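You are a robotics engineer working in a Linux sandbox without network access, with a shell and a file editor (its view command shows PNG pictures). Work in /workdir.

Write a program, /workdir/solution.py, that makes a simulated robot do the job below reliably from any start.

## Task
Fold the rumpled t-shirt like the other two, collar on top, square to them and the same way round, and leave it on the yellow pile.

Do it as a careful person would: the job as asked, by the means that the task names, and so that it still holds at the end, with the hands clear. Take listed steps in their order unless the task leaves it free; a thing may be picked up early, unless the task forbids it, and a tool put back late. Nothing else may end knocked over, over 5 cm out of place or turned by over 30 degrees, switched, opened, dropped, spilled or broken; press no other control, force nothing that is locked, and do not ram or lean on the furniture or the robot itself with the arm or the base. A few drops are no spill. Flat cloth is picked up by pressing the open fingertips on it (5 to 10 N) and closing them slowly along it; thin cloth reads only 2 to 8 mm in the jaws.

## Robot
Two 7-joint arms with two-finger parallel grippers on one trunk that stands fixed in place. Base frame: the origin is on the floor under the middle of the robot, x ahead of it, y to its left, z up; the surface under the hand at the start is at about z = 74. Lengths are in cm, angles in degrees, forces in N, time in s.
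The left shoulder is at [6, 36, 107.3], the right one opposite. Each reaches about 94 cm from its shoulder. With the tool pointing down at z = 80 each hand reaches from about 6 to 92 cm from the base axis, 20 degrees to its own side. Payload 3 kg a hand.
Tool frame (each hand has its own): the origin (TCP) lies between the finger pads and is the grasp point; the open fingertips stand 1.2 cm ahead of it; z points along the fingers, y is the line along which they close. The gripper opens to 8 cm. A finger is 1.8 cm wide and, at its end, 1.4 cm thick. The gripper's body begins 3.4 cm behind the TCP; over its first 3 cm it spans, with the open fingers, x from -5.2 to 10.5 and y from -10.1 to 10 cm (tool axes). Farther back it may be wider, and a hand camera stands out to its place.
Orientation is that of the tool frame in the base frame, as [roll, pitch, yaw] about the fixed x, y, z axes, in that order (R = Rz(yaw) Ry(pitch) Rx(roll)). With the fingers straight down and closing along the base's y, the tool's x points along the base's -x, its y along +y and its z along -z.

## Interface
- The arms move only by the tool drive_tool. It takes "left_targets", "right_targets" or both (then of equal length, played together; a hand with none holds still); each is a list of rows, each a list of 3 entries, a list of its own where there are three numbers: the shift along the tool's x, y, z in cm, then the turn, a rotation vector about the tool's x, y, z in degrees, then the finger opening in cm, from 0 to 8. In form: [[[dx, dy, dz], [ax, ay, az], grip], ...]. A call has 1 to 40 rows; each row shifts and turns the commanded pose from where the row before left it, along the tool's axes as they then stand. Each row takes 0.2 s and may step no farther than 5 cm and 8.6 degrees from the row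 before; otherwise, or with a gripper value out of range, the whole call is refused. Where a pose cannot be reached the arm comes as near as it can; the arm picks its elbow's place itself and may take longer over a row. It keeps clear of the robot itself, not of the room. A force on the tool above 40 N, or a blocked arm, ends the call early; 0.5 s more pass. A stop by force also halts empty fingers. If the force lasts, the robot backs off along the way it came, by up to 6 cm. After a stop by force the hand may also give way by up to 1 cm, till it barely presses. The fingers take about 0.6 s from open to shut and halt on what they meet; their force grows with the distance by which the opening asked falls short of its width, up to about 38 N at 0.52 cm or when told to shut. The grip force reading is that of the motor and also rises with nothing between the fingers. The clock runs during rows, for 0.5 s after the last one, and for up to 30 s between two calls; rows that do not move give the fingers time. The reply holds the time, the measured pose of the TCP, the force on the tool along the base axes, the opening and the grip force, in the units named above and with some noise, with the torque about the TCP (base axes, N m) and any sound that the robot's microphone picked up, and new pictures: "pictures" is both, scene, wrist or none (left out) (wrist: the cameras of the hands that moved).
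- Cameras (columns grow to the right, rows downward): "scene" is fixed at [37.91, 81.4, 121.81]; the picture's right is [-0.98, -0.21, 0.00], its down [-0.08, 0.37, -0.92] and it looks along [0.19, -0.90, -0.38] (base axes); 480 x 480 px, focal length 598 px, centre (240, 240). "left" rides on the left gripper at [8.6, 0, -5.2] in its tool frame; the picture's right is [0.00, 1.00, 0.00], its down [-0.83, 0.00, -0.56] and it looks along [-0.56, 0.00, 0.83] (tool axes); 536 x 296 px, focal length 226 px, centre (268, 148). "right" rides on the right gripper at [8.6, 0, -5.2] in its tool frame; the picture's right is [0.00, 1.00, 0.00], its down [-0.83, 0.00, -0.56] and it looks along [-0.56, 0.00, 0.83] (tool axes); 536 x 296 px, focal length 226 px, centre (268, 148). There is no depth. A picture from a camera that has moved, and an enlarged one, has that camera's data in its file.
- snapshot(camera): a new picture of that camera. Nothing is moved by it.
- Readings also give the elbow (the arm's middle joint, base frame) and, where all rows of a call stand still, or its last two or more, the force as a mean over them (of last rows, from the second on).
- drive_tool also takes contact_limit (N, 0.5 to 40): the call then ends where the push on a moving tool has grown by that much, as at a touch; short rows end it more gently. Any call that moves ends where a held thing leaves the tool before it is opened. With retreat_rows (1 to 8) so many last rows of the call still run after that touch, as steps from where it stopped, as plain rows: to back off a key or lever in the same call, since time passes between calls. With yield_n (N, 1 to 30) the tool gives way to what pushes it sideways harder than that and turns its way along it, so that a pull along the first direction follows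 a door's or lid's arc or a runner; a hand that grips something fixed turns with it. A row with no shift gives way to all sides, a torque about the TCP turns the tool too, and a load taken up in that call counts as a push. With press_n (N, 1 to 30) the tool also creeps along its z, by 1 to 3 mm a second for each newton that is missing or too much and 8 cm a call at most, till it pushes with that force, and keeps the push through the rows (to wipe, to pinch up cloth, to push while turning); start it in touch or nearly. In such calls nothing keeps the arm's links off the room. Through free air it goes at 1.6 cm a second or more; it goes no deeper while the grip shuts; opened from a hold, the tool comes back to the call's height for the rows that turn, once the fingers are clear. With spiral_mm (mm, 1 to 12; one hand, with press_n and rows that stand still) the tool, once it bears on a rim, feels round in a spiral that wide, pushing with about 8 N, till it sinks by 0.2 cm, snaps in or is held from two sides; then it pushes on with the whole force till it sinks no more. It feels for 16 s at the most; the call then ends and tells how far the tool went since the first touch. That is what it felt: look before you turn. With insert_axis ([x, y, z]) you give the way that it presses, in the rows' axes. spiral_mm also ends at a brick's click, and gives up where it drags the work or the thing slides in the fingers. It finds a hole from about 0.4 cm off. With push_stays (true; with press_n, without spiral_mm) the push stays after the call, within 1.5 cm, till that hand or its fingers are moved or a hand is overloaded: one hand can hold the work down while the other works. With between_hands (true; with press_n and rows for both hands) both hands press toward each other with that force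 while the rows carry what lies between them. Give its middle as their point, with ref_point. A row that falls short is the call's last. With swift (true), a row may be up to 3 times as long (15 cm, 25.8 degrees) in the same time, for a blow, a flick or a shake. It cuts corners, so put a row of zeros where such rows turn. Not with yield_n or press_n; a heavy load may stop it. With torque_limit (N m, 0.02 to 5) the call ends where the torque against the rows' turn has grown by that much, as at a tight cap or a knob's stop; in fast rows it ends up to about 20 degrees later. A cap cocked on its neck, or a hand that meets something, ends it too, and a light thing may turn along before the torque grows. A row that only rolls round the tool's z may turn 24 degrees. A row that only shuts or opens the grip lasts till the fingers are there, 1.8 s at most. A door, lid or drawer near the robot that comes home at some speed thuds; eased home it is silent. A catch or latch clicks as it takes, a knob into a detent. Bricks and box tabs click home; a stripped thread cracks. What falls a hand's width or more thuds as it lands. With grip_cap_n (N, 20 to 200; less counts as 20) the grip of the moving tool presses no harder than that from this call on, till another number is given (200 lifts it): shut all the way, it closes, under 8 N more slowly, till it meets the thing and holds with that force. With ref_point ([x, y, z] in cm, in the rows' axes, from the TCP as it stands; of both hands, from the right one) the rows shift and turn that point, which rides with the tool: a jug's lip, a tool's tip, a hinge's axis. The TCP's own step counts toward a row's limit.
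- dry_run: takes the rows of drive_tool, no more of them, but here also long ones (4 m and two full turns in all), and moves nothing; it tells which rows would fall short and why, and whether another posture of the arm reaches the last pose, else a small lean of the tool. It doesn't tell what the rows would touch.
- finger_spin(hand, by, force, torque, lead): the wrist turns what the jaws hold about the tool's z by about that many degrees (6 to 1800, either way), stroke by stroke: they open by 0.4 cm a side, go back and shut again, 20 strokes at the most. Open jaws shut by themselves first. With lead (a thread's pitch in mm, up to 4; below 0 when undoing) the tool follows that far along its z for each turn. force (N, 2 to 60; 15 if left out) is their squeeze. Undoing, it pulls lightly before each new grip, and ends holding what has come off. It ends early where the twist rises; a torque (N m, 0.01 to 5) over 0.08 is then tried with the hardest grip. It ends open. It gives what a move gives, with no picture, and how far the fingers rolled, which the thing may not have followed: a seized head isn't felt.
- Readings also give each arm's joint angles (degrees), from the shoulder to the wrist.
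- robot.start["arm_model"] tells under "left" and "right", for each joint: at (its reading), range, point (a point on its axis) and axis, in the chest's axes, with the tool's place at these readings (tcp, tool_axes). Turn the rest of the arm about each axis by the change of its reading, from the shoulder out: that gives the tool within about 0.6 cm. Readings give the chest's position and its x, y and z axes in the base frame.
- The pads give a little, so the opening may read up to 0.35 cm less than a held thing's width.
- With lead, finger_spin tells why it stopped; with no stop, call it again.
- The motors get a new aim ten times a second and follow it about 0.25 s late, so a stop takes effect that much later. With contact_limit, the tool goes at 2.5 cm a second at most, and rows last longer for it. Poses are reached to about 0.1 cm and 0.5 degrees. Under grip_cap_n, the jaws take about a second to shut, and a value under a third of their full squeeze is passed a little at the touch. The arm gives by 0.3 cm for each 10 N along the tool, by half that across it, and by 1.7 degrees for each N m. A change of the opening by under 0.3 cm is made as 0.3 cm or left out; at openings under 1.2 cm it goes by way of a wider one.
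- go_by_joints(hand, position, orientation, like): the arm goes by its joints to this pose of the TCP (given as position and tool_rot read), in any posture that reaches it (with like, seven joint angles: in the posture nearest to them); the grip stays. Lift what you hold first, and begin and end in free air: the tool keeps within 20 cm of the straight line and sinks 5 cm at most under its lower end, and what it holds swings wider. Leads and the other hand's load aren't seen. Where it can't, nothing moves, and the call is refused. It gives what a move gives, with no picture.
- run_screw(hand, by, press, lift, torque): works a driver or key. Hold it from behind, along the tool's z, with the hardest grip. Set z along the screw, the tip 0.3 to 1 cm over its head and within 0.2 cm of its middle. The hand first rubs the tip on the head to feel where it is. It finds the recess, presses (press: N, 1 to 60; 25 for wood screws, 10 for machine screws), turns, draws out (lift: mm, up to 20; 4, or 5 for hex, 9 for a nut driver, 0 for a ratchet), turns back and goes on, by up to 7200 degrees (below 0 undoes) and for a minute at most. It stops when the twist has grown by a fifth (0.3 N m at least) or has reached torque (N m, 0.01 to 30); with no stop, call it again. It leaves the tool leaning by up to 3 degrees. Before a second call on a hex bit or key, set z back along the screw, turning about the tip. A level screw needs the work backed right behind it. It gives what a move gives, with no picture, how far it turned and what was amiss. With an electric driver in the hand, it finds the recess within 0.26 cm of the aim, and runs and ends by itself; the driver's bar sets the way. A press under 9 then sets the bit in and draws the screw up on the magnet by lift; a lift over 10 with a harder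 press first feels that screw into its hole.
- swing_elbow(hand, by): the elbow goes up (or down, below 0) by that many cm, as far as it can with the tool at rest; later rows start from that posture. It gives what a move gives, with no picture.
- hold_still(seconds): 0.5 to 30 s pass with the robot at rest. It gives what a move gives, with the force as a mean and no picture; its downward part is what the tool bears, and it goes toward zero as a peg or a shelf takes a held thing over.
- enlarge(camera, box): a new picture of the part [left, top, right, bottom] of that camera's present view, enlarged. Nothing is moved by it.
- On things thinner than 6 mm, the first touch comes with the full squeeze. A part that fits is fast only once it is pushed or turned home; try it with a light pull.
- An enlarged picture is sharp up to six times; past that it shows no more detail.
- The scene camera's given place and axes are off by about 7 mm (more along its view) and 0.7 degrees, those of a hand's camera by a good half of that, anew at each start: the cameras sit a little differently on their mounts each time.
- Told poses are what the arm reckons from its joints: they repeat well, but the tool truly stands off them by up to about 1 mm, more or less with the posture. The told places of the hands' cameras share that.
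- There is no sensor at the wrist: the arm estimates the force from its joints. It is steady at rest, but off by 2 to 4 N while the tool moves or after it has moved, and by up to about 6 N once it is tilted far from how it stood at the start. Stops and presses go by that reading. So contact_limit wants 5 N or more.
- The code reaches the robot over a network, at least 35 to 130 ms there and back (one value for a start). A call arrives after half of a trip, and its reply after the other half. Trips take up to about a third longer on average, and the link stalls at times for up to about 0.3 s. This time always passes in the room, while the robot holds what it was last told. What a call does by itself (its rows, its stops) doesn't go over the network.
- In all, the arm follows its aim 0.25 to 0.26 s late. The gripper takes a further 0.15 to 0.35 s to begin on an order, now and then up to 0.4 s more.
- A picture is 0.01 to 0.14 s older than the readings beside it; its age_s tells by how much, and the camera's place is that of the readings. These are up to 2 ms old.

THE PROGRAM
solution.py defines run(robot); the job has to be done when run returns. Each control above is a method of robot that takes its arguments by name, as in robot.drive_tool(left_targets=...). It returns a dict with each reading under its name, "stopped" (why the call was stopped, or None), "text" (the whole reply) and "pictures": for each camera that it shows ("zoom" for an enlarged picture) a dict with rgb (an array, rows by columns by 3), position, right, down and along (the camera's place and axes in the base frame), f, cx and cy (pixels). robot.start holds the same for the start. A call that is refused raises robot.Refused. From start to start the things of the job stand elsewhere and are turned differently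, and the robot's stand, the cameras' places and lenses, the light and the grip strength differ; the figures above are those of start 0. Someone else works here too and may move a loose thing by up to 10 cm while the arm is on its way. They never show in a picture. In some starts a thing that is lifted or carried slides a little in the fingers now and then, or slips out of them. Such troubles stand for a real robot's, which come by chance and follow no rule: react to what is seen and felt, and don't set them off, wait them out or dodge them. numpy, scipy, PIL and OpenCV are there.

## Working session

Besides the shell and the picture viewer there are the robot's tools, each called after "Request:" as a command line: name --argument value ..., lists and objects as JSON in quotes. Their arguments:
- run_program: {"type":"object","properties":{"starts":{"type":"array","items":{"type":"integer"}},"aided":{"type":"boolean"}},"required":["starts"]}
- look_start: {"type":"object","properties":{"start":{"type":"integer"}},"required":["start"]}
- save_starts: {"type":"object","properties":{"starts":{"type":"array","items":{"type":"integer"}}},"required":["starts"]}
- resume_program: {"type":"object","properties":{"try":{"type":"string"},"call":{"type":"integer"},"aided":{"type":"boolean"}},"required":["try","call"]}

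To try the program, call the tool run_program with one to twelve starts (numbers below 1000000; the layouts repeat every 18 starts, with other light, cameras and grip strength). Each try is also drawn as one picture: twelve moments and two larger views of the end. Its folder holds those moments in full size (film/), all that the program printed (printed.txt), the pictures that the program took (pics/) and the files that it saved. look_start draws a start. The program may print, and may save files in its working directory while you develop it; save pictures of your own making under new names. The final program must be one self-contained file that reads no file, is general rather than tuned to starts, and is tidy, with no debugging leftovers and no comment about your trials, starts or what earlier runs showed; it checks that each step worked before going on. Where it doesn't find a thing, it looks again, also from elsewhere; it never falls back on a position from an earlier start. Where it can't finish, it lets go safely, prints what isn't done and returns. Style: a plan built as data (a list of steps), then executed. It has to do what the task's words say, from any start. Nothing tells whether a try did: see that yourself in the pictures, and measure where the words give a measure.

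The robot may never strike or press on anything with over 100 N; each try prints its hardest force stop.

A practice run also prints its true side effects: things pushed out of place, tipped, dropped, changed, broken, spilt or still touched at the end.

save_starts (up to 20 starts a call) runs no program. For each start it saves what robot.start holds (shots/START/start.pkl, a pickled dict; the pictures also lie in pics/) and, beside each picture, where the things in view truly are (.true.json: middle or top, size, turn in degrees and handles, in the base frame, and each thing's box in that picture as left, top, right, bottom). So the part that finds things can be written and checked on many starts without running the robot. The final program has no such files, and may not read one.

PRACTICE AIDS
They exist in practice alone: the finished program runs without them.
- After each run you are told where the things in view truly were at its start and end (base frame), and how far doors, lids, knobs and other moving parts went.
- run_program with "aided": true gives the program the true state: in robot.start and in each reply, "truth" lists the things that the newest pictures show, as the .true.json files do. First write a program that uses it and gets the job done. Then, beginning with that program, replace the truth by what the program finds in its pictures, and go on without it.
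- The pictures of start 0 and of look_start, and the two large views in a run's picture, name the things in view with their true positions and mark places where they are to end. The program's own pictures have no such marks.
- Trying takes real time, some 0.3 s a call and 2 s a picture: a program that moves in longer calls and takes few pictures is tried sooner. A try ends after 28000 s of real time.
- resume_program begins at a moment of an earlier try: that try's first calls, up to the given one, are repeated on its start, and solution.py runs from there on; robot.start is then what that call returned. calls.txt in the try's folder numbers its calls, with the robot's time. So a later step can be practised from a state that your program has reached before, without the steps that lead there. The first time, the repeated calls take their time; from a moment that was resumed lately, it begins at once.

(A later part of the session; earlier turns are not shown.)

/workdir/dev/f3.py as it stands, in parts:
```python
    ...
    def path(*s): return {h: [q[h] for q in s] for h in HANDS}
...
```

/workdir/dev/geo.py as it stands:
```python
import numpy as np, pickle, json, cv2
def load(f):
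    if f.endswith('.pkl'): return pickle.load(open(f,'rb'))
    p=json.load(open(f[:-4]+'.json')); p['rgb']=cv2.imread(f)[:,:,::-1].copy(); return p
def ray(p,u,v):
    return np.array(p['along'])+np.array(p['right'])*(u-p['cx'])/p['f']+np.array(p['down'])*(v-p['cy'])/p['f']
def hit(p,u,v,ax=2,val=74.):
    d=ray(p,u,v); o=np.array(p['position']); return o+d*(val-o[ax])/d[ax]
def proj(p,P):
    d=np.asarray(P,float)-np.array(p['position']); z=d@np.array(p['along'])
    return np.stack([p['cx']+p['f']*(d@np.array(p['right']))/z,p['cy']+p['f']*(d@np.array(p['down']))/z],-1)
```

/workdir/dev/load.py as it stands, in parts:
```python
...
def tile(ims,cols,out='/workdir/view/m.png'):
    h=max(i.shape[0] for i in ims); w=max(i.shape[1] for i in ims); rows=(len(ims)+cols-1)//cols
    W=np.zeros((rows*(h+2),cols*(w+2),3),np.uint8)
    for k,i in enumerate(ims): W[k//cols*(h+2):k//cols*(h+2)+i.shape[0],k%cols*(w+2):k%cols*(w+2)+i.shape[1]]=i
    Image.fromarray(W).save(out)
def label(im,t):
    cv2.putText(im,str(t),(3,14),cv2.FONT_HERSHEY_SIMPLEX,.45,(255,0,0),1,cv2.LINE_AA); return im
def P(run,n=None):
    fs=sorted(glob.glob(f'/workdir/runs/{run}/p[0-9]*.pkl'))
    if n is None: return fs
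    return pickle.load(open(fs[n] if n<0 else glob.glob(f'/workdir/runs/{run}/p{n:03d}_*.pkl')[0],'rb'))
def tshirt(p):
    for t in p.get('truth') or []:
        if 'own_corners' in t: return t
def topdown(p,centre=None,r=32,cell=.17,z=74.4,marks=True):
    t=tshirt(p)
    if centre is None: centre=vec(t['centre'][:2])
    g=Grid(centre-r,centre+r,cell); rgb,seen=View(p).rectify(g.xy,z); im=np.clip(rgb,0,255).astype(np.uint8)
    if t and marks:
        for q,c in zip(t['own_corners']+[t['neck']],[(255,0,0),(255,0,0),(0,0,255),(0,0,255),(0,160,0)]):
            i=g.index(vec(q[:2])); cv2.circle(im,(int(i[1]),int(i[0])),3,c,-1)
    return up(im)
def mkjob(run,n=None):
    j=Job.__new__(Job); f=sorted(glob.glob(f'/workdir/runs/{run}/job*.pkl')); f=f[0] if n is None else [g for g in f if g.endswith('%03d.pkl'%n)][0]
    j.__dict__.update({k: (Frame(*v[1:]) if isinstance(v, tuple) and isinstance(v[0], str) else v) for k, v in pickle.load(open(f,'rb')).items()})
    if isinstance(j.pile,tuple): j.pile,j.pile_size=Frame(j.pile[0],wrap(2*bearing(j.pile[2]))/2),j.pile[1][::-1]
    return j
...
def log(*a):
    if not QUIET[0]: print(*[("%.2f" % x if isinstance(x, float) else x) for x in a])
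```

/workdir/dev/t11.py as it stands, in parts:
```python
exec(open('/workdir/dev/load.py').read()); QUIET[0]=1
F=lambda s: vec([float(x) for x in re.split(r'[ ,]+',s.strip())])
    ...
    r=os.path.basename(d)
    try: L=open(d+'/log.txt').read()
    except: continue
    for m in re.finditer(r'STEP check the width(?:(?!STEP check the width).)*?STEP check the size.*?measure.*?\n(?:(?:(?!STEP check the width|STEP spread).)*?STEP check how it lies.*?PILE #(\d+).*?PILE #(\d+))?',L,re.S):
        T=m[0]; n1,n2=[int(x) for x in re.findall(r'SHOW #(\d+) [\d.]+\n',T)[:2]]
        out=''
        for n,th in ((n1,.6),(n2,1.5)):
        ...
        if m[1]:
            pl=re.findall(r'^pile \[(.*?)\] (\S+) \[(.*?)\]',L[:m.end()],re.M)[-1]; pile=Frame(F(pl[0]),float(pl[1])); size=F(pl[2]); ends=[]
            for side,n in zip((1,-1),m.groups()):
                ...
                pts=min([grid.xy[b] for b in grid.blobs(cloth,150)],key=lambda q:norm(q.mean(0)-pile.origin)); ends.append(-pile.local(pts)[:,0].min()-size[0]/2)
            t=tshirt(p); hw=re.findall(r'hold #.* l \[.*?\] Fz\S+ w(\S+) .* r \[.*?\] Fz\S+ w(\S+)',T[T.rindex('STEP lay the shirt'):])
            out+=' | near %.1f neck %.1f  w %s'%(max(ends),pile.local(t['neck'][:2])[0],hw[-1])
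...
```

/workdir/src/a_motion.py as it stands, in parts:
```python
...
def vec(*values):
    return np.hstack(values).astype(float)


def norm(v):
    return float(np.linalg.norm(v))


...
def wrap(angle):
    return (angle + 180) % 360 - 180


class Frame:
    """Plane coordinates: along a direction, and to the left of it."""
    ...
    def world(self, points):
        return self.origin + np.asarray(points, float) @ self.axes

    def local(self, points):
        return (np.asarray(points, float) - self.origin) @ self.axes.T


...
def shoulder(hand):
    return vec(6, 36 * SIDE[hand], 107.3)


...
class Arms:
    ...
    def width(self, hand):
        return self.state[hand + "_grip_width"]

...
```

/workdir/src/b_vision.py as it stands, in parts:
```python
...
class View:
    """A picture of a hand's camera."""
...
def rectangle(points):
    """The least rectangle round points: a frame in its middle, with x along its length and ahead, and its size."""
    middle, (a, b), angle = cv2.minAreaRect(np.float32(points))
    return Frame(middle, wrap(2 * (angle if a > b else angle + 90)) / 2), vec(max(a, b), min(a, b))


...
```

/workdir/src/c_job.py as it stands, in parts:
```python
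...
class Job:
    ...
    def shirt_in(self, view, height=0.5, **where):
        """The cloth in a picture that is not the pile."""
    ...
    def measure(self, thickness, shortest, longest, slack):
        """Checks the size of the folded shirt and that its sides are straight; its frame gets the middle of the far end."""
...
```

View /workdir/view/m.png

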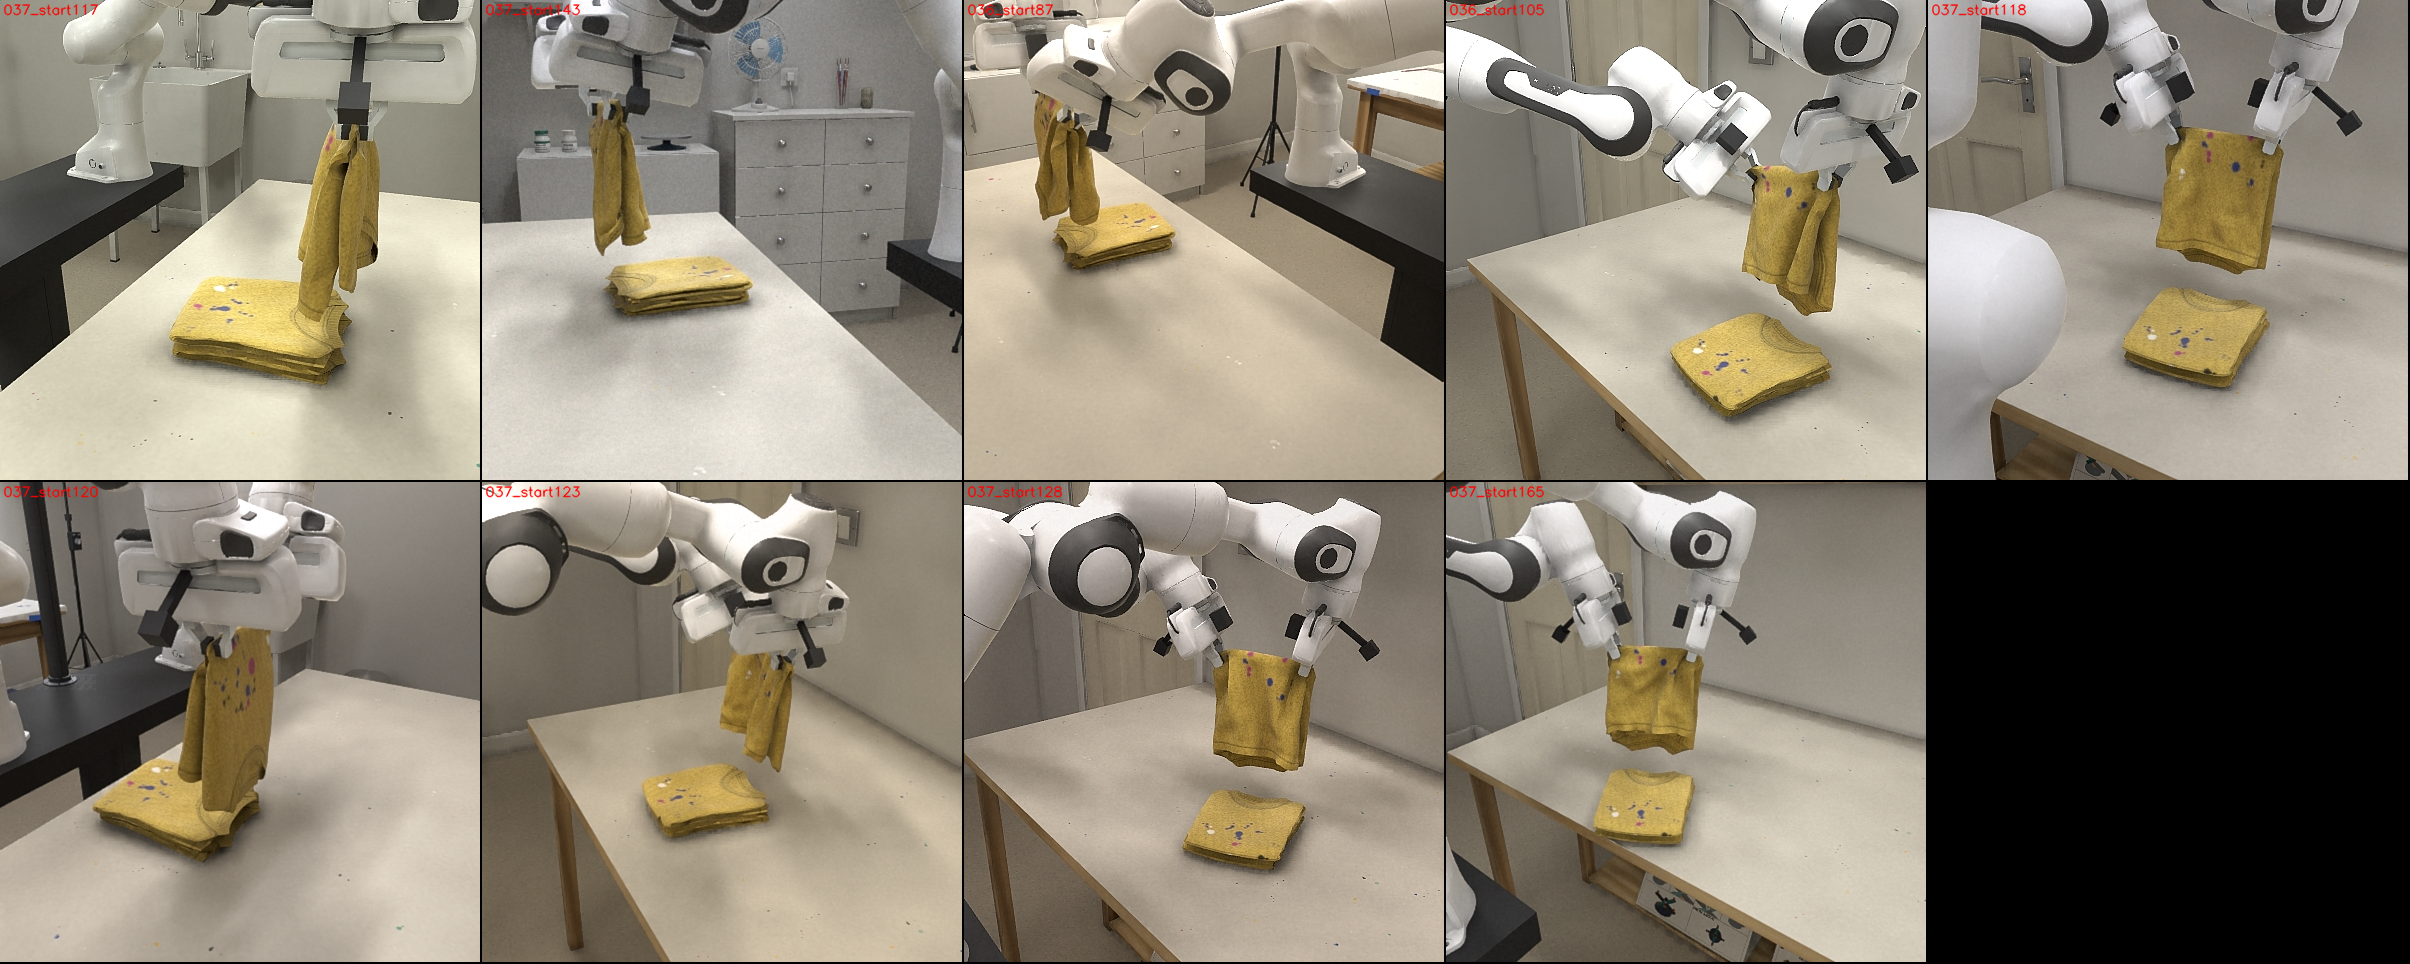

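```bash
cd /workdir && cat > dev/t12.py <<'E'
exec(open('/workdir/dev/load.py').read()); QUIET[0]=1
F=lambda s: vec([float(x) for x in re.split(r'[ ,]+',s.strip())])
for d in sorted(glob.glob('/workdir/runs/%s_*'%(sys.argv[1] if len(sys.argv)>1 else '03[4567]'))):
    r=os.path.basename(d)
    try: L=open(d+'/log.txt').read()
    except: continue
    for m in re.finditer(r'STEP check the width(?:(?!STEP check the width).)*?STEP check the size.*?measure.*?\n(?:(?!STEP check the width|STEP spread).)*?STEP check how it lies.*?PILE #(\d+)',L,re.S):
        T=m[0]; n1,n2=[int(x) for x in re.findall(r'SHOW #(\d+) [\d.]+\n',T)[:2]]; out=''
        for n,th in ((n1,.6),(n2,1.5)):
            j=mkjob(r,n); p=P(r,n); s=j.shirt_in(View(p),th); t=tshirt(p)
            f,size=rectangle(s.points)
            if abs(f.axes[0][0])<.7: f,size=Frame(f.origin,wrap(2*(f.angle+90))/2),size[::-1]
            c=sorted(t['own_corners'][:2],key=lambda c:-c[1]); out+=' | '+' '.join('%5.1f(z%.1f)'%(f.local(q[:2])[1],q[2]-74) for q in c)
        pl=re.findall(r'^pile \[(.*?)\] (\S+) \[(.*?)\]',L[:m.end()],re.M)[-1]; pile=Frame(F(pl[0]),float(pl[1]))
        hn=re.findall(r'PEEK #(\d+) hang',T); t=tshirt(P(r,int(hn[-1]))) if hn else None
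        for t in (t,tshirt(P(r,int(m[1])))):
            if t: c=sorted(t['own_corners'][:2],key=lambda c:-pile.local(c[:2])[1]); out+=' | '+' '.join('%4.1f,%5.1f'%tuple(pile.local(q[:2])) for q in c)
        ff=F(re.findall(r'first fold \[(.*?)\]',L[:m.start()])[-1])
        H=re.findall(r'hold #.* l \[(.*?)\] Fz\S+ w(\S+) .* r \[(.*?)\] Fz\S+ w(\S+)',T[T.rindex('STEP lay the shirt'):])
        print('%-7s L%-2d'%(r[1:].replace('_start','/'),int(r.split('start')[1])%18),'ff %4.1f %4.1f'%(ff[0],ff[-1]),out,'w',H[-1][1],H[-1][3],'reach %.0f'%norm(pile.world((10.5,7.7))-shoulder('left')[:2]))
E
python3 dev/t12.py
```

```text
34/36   L0  ff -0.6 -0.1  |   3.3(z1.1)  -2.8(z0.6) |   4.6(z1.2)  -3.1(z1.3) |  8.5,  6.4  7.6, -4.5 |  3.9,  6.2  5.3, -5.3 w 0.74 0.73 reach 87
34/41   L5  ff -0.3  0.2  |   3.6(z1.4)  -2.3(z0.4) |   4.8(z1.3)  -2.5(z2.4) |  6.9,  5.3  8.7, -2.7 |  4.4,  5.9  6.1, -3.0 w 0.74 0.72 reach 82
34/46   L10 ff  0.2 -0.4  |   3.7(z1.3)  -4.0(z1.4) |   3.8(z1.9)  -5.2(z2.7) | 10.1,  9.0  7.7, -4.4 |  3.4, 11.5  3.0, -5.0 w 0.66 0.66 reach 94
34/47   L11 ff  0.8 -1.2  |   2.0(z0.9)  -3.0(z1.1) |   2.6(z1.1)  -3.8(z0.8) |  8.9,  3.7  8.8, -4.6 |  4.8,  3.6  5.3, -5.8 w 0.55 0.73 reach 86
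34/49   L13 ff  0.5  0.0  |   1.3(z1.6)  -3.1(z1.6) |   2.1(z0.5)  -2.8(z1.2) |  8.5,  4.1  9.8, -3.5 |  4.6,  5.1  5.9, -4.6 w 0.78 0.7 reach 86
34/51   L15 ff -0.5 -1.1  |   3.0(z1.3)  -2.7(z1.0) |   2.9(z2.4)  -4.1(z1.5) |  8.4,  8.4  6.8, -3.9 |  3.4,  9.9  1.4, -4.6 w 0.59 0.63 reach 95
35/54   L0  ff -0.6 -0.5  |   4.3(z1.0)  -1.5(z1.5) |   3.9(z4.0)  -2.5(z2.2) |  8.5,  5.5  9.0, -2.3 |  3.9,  6.0  5.3, -2.5 w 0.74 0.74 reach 86
35/55   L1  ff -0.3 -1.3  |   1.8(z1.5)  -2.2(z1.5) |   2.0(z1.5)  -2.0(z1.3) |  8.2,  3.8  8.8, -4.6 |  4.8,  3.4  4.9, -5.4 w 0.66 0.66 reach 71
35/56   L2  ff -0.1 -1.0  |   0.7(z1.7)  -5.3(z0.7) |   1.6(z1.9)  -5.4(z1.5) |  8.8,  2.3  8.0, -6.4 |  4.4,  2.7  4.8, -6.9 w 0.71 0.75 reach 88
35/60   L6  ff  0.5  0.2  |   4.2(z1.0)  -2.4(z1.3) |   4.9(z0.7)  -2.8(z2.0) |  8.6,  5.8  9.2, -3.7 |  5.1,  6.3  5.4, -4.0 w 0.71 0.75 reach 80
35/61   L7  ff  0.1  0.1  |   3.9(z1.9)  -1.5(z1.3) |   4.9(z1.7)  -1.8(z0.8) |  8.9,  4.0  9.2, -5.5 |  3.8,  5.5  5.1, -6.8 w 0.67 0.63 reach 76
35/69   L15 ff  0.1 -0.5  |   3.0(z1.8)  -2.7(z1.6) |   2.2(z1.4)  -3.8(z0.6) |  7.0,  6.0  8.1, -4.4 |  3.2,  8.3  3.1, -4.6 w 0.65 0.68 reach 95
36/105  L15 ff  0.3  0.9  |   3.9(z1.6)  -2.8(z1.3) |   4.3(z1.3)  -4.2(z1.6) |  8.4,  6.9  8.2, -3.8 |  4.6,  7.8  1.6, -4.3 w 0.68 0.65 reach 94
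36/111  L3  ff -0.5 -0.8  |   3.1(z1.7)  -2.3(z1.8) |   2.8(z3.0)  -1.2(z1.4) |  7.3,  3.2  9.8, -3.3 |  1.1,  3.3  4.6, -3.3 w 0.72 0.69 reach 85
36/74   L2  ff -0.0  0.6  |   6.6(z1.2)  -3.2(z0.9) |   7.5(z1.7)  -3.4(z1.8) |  6.9,  7.7  8.2, -4.9 |  2.1,  9.6  2.9, -5.4 w 0.73 0.62 reach 88
36/81   L9  ff  0.4  0.5  |   4.9(z1.9)  -3.2(z1.8) |   5.4(z2.7)  -4.0(z1.9) |  8.1,  8.0  9.4, -4.6 |  3.1,  9.7  4.2, -5.7 w 0.5 0.77 reach 91
36/82   L10 ff  0.3 -0.4  |   2.5(z1.2)  -2.0(z1.1) |   2.9(z1.3)  -2.5(z1.3) |  8.6,  7.1  8.0, -3.3 |  4.9,  6.9  5.5, -4.7 w 0.71 0.73 reach 94
36/85   L13 ff  0.9  0.7  |   4.0(z1.2)  -5.7(z1.1) |   4.2(z0.7)  -5.8(z0.9) | 10.2,  5.1  9.0, -6.7 |  6.0,  5.8  4.6, -7.7 w 0.74 0.69 reach 86
36/87   L15 ff -0.3  0.3  |   3.9(z0.8)  -3.3(z2.0) |   5.0(z0.3)  -5.2(z1.2) |  8.8,  6.7  8.9, -5.9 |  6.7,  8.2  3.5, -9.7 w 0.68 0.74 reach 93
36/88   L16 ff -0.0  0.5  |   4.6(z1.1)  -3.5(z1.7) |   4.7(z1.4)  -3.9(z2.4) |  8.0,  6.0  9.2, -5.0 |  5.2,  6.6  3.9, -7.9 w 0.78 0.71 reach 82
37/117  L9  ff  0.4  0.4  |   2.7(z1.2)  -4.0(z2.3) |   2.7(z1.6)  -3.9(z0.7) |  6.8,  2.6  8.0, -7.7 |  4.0,  2.4  7.1, -9.9 w 0.81 0.73 reach 87
37/118  L10 ff -0.0  0.2  |   4.7(z0.7)  -2.6(z0.8) |   5.4(z3.8)  -4.4(z2.5) |  7.4,  6.3  8.1, -3.8 |  5.3,  7.6  4.2, -4.5 w 0.7 0.74 reach 86
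37/120  L12 ff  0.8  0.2  |   2.1(z1.3)  -2.8(z1.8) |   3.0(z0.7)  -3.5(z2.0) |  9.6,  3.9  8.9, -6.3 |  5.2,  5.2  4.6, -6.6 w 0.7 0.7 reach 80
37/123  L15 ff -2.0 -0.6  |   4.1(z1.2)  -2.3(z1.3) |   4.7(z0.8)  -1.3(z2.3) |  8.5,  6.3  8.3, -2.9 |  4.3, 11.1  4.0, -2.8 w 0.56 0.73 reach 87
37/128  L2  ff  0.6  0.4  |   3.4(z1.9)  -1.7(z0.9) |   2.9(z0.7)  -3.8(z1.1) |  7.9,  3.3  7.6, -5.4 |  3.9,  3.9  4.6, -5.6 w 0.7 0.67 reach 88
37/129  L3  ff -0.6 -0.2  |   4.3(z1.6)  -2.0(z1.9) |   3.7(z1.6)  -2.5(z0.7) |  9.3,  4.4  9.5, -3.2 |  7.0,  4.9  5.5, -3.6 w 0.55 0.7 reach 83
37/143  L17 ff  0.0  0.5  |   4.0(z1.4)  -2.3(z1.7) |   4.8(z-1.8)  -2.5(z-0.3) | 10.0,  5.1  9.4, -4.1 |  6.0,  5.9  6.2, -4.6 w 0.74 0.74 reach 86
37/147  L3  ff  0.8  0.9  |   3.9(z1.8)  -2.9(z1.2) |   3.7(z1.8)  -3.4(z2.9) |  9.2,  6.2  8.7, -4.5 |  4.8,  6.8  3.3, -5.1 w 0.75 0.74 reach 85
37/165  L3  ff  0.6  0.6  |   4.4(z1.1)  -4.0(z1.1) |   4.1(z1.8)  -4.0(z1.5) |  9.9,  7.8  9.3, -5.7 |  5.7,  8.8  4.9, -6.3 w 0.67 0.64 reach 85
```

```bash
cd /workdir && grep -n -A48 "def fold_side" old/src_v6/c_job.py | cut -c1-170
```

```text
442:    def fold_side(self, side, line, height):
443-        """Folds one side over a line.  The hand from across takes the sleeve and raises it out of the other arm's way,
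444-        then that takes the hem corner."""
445-        arms, sight = self.arms, self.sight
446-        points = self.shirt.local(sight.points[sight.grid.sample(sight.clearance, sight.points) > 0.3]) * (1, side)
447-        hem = np.percentile(points[(points[:, 1] > 10) & (points[:, 0] < 8), 0], 1) + 1.8
448-        sleeve = points[(points[:, 0] > 24) & (self.shirt.world(points * (1, side))[:, 0] > self.near + 2.5)]
449-        cuff = sleeve[np.argmax(sleeve[:, 1]), 0] - 0.3
450-        hem, cuff = (self.shirt.world((u, side * points[np.abs(points[:, 0] - u) < 0.3, 1].max())) for u in (hem, cuff))
451-        near, far = HANDS[::side]
452-        ahead, way = wrap(self.shirt.angle - 180), line.axes[0]
453-        log("fold side", side, hem, cuff)  #D
454-        wait = vec(57, cuff[1] + 35 * SIDE[far], TABLE + 18), tool(-100 * SIDE[far]), 4.0
455-        arms.travel(**{far: wait})
456-        grip = self.aim(near, cuff, way, ahead)
457-        held = self.pinch_edges({near: grip}, 2.5)
458-        behind, beside = line.local(held[near])
459-        arms.go(speed=16.0, **{near: [carrying(near, line.world((behind * share, beside)), ahead, -behind * rise, -way * lean)
460-                                      for share, rise, lean in ((0.8, 0.35, 10), (0.05, 0.65, 32))]})
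461-        self.pinch_edges({far: self.aim(far, hem, way, ahead - 180 * SIDE[far])}, 2.5)
462-        self.fold_over({**held, far: hem + 2.5 * way - 0.8 * self.shirt.axes[0]}, line, 1.5, raised=near)
463-        self.let_go(far, sweep=3 * way)
464-        arms.travel(**{far: wait})
465-        arms.move(**{near: carrying(near, line.world((-behind - 1, beside)), ahead, height)})
466-        peek(self, "sleeve", near)  #D
467-        self.let_go(near, sweep=3 * way)
468-
469-    def fold_first_side(self):
470-        self.first = 1 if self.shirt.local(self.pile.origin)[1] > 0 else -1
471-        self.half_width = self.pile_size[1] / 2 + 0.1
472-        line = Frame(self.shirt.world((0, self.first * (self.half_width - BULGE))), self.shirt.angle - 90 * self.first)
473-        self.fold_side(self.first, line, 1.9)
474-
475-    def check_first_side(self):
476-        """Checks that the first fold is straight, and draws the line for the second one parallel to it."""
477-        self.sight = self.overview()
478-        u, v = (self.shirt.local(self.sight.points) * (1, self.first)).T
479-        along = np.arange(3, 34, 3)
480-        excess = np.array([v[np.abs(u - a) < 1].max(initial=0) for a in along]) - self.half_width
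481-        slope, start = np.polyfit(along, excess, 1)
482-        log("first fold", excess, "other side", v[(u > 3) & (u < 20)].min(initial=0))  #D
483-        if np.abs(excess).max() > 2.2 or np.abs(excess - start - slope * along).max() > 1.2 or v[u < 20].min() > -12:
484-            raise Undone("the first side is not folded straight")
485-        offset = BULGE - self.half_width + (start + slope * along[-1]) / 2
486-        self.line = Frame(self.shirt.world((along[-1], self.first * offset)), self.shirt.angle + self.first * (90 + bearing((1, slope))))
487-
488-    def fold_second_side(self):
489-        self.fold_side(-self.first, self.line, 2.5)
490-
```

```bash
cd /workdir && for s in 117 118 120 123 128 129 141 143 147 165; do echo "== $s"; sed -n '/STEP fold it in half/,/STEP check the size/p' runs/037_start$s/log.txt | grep -E "edge shift|hold|touch|!!" | sed 's/array//g' | cut -c1-150 | grep -v "row 1'"; done; cat > /tmp/a.py <<'E'
exec(open('/workdir/dev/load.py').read()); QUIET[0]=1; ims=[]
for d in sorted(glob.glob('/workdir/runs/037_*')):
    r=os.path.basename(d); L=open(d+'/log.txt').read()
    for m in re.finditer(r'GLIMPSE #(\d+) half1.*?SHOW #(\d+)',L,re.S):
        a=np.ascontiguousarray(P(r,int(m[1]))['rgb'][:,100:436]); b=topdown(P(r,int(m[2])),cell=.11,r=16.28)[:296]
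        ims.append(label(np.hstack([a,b]),r))
tile(ims,3)
E
python3 /tmp/a.py
```

```text
== 117
edge shift [([-1. , -0.5]), ([ 0.1, -0.5])] short -0.27
   touch #133 t 213.70 l [80.41, 13.17, 75.95] Fz1.9 w4.38 g0.0 r [80.73, -1.19, 76.06] Fz3.9 w4.39 g0.1
   hold #134 t 216.20 l [78.3, 13.31, 77.17] Fz0.8 w0.72 g11.2 r [78.6, -0.65, 77.24] Fz0.4 w0.43 g23.3
   hold #135 t 220.90 l [46.65, 15.26, 78.02] Fz-0.8 w0.72 g10.2 r [44.63, 1.23, 78.06] Fz1.1 w0.43 g22.9
== 118
edge shift [([0.2, 0.8]), ([0.6, 0.8])] short -4.35
   touch #111 t 180.90 l [74.56, 6.64, 75.82] Fz0.1 w4.41 g0.0 r [74.7, -7.61, 75.86] Fz2.6 w4.37 g0.1
   hold #112 t 184.10 l [72.48, 6.56, 77.09] Fz-0.6 w0.23 g22.0 r [72.5, -7.64, 77.08] Fz0.1 w0.23 g22.1
   hold #113 t 188.80 l [38.42, 7.48, 77.92] Fz1.0 w0.23 g22.1 r [37.74, -7.05, 77.87] Fz2.3 w0.23 g22.1
   !! #117 ["left hand out of reach, approached as far as the arm can: row 4 (row 4: the arm can't take that pose from this posture; short by 1.2 cm a
== 120
edge shift [([-0.6,  0.6]), ([0.1, 0.7])] short -0.07
   touch #170 t 273.10 l [79.53, 13.8, 75.77] Fz0.1 w4.42 g0.2 r [79.72, -1.03, 75.9] Fz-0.2 w4.42 g0.1
   hold #171 t 275.50 l [77.37, 13.87, 76.94] Fz0.4 w0.38 g22.3 r [77.5, -0.97, 77.06] Fz-1.7 w0.35 g5.9
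   hold #172 t 280.30 l [45.43, 15.31, 78.03] Fz-2.5 w0.38 g22.0 r [44.16, 0.59, 78.14] Fz-0.8 w0.35 g5.9
== 123
edge shift [([1.1, 0.7]), ([0. , 0.3])] short 0.83
   touch #157 t 269.50 l [83.99, 12.82, 75.9] Fz1.1 w4.36 g0.0 r [81.87, -1.7, 75.93] Fz3.0 w4.39 g0.2
   hold #158 t 271.90 l [81.78, 12.63, 77.14] Fz-2.1 w0.4 g44.1 r [79.88, -0.75, 77.22] Fz2.7 w0.63 g9.3
   hold #159 t 276.40 l [48.39, 14.73, 78.12] Fz-1.2 w0.4 g44.5 r [48.22, 1.57, 77.85] Fz2.0 w0.63 g9.5
== 128
edge shift [([-0.7,  0.6]), ([0.2, 0.3])] short -0.07
   touch #109 t 175.90 l [79.58, 6.49, 75.66] Fz0.5 w4.38 g0.1 r [79.9, -8.31, 75.77] Fz1.5 w4.42 g0.0
   hold #110 t 178.40 l [77.39, 6.51, 76.91] Fz-1.5 w0.35 g29.3 r [77.63, -8.24, 76.97] Fz-0.1 w0.29 g8.8
   hold #111 t 183.10 l [44.45, 8.22, 77.93] Fz0.3 w0.35 g29.5 r [42.97, -6.93, 78.11] Fz1.2 w0.29 g9.0
== 129
edge shift [([0.8, 0.5]), ([-0.6,  0.7])] short -0.01
   touch #122 t 227.60 l [76.06, -7.23, 75.91] Fz3.7 w4.39 g0.1 r [75.18, -21.6, 75.73] Fz1.9 w4.41 g0.4
   hold #123 t 230.20 l [73.86, -7.3, 77.09] Fz3.2 w0.34 g7.4 r [72.97, -21.69, 76.95] Fz0.7 w0.3 g42.1
   hold #124 t 235.00 l [38.45, -8.76, 78.12] Fz1.3 w0.32 g7.2 r [40.42, -22.98, 77.95] Fz1.0 w0.32 g42.0
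== 141
edge shift [([-0.3,  0.9]), ([-1.1, -1.6])] short -0.06
   touch #111 t 188.50 l [82.84, 11.13, 75.79] Fz0.1 w4.4 g0.2 r [83.05, -5.77, 75.9] Fz3.3 w4.4 g0.0
   hold #112 t 191.00 l [80.72, 10.61, 77.04] Fz0.1 w0.34 g14.6 r [81.04, -4.81, 77.1] Fz2.0 w0.24 g13.7
   hold #113 t 195.60 l [48.2, 8.55, 78.04] Fz1.3 w0.34 g14.1 r [49.75, -6.59, 78.12] Fz1.4 w0.24 g13.7
edge shift [([0.1, 1.4]), ([-0.7, -1.7])] short 0.36
   touch #252 t 415.90 l [83.75, 12.91, 75.84] Fz0.1 w4.4 g0.0 r [83.77, -4.14, 75.85] Fz3.7 w4.4 g0.1
   hold #253 t 419.00 l [81.62, 12.4, 77.09] Fz0.3 w0.27 g17.9 r [81.82, -3.24, 77.2] Fz2.0 w0.34 g11.4
   hold #254 t 423.60 l [48.71, 10.29, 77.88] Fz0.8 w0.27 g17.5 r [50.19, -5.05, 78.06] Fz2.7 w0.32 g11.5
== 143
edge shift [([0.6, 0.6]), ([ 0.9, -1.5])] short 0.43
   touch #112 t 194.20 l [82.05, 12.43, 75.89] Fz1.7 w4.37 g0.1 r [82.82, -3.62, 75.91] Fz0.6 w4.41 g0.0
   hold #113 t 196.80 l [79.83, 12.29, 77.07] Fz-0.8 w0.39 g22.5 r [80.73, -2.95, 77.08] Fz-0.6 w0.0 g0.4
SETBACK #113 Setback('the right hand does not hold the shirt')
edge shift [([0.1, 1. ]), ([-1.4, -1.4])] short -0.09
   touch #127 t 214.30 l [82.22, 12.83, 75.86] Fz-0.2 w4.41 g0.1 r [81.19, -3.53, 75.86] Fz0.7 w4.41 g0.2
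   hold #128 t 217.30 l [80.07, 12.75, 77.13] Fz-0.4 w0.43 g22.7 r [79.22, -2.46, 77.08] Fz-0.3 w0.23 g23.3
   hold #129 t 222.20 l [46.15, 11.69, 77.91] Fz1.7 w0.43 g22.9 r [47.8, -3.75, 77.89] Fz0.3 w0.23 g23.2
== 147
edge shift [([-1. ,  0.9]), ([-1.5,  1.2])] short -0.12
   touch #170 t 305.00 l [74.83, -8.49, 75.94] Fz1.6 w4.4 g0.0 r [74.84, -23.44, 75.75] Fz2.2 w4.4 g0.0
   hold #171 t 307.40 l [72.69, -8.86, 77.08] Fz0.1 w0.38 g27.0 r [72.54, -23.54, 76.92] Fz-0.4 w0.35 g4.3
   hold #172 t 311.80 l [42.5, -9.76, 78.1] Fz-0.9 w0.38 g27.0 r [43.54, -24.37, 78.12] Fz-0.8 w0.35 g3.8
== 165
edge shift [([-1. ,  2.1]), ([-0.6,  0.8])] short -0.19
   touch #169 t 289.70 l [73.99, -11.07, 75.86] Fz0.3 w4.35 g0.1 r [73.84, -27.04, 75.74] Fz-0.3 w4.35 g0.1
   hold #170 t 292.20 l [72.06, -12.04, 77.07] Fz-0.2 w0.37 g32.9 r [71.6, -26.93, 76.89] Fz-3.2 w0.37 g33.0
   hold #171 t 296.60 l [40.4, -10.73, 77.95] Fz-1.2 w0.37 g33.3 r [39.89, -25.91, 78.09] Fz-1.2 w0.35 g32.8
```

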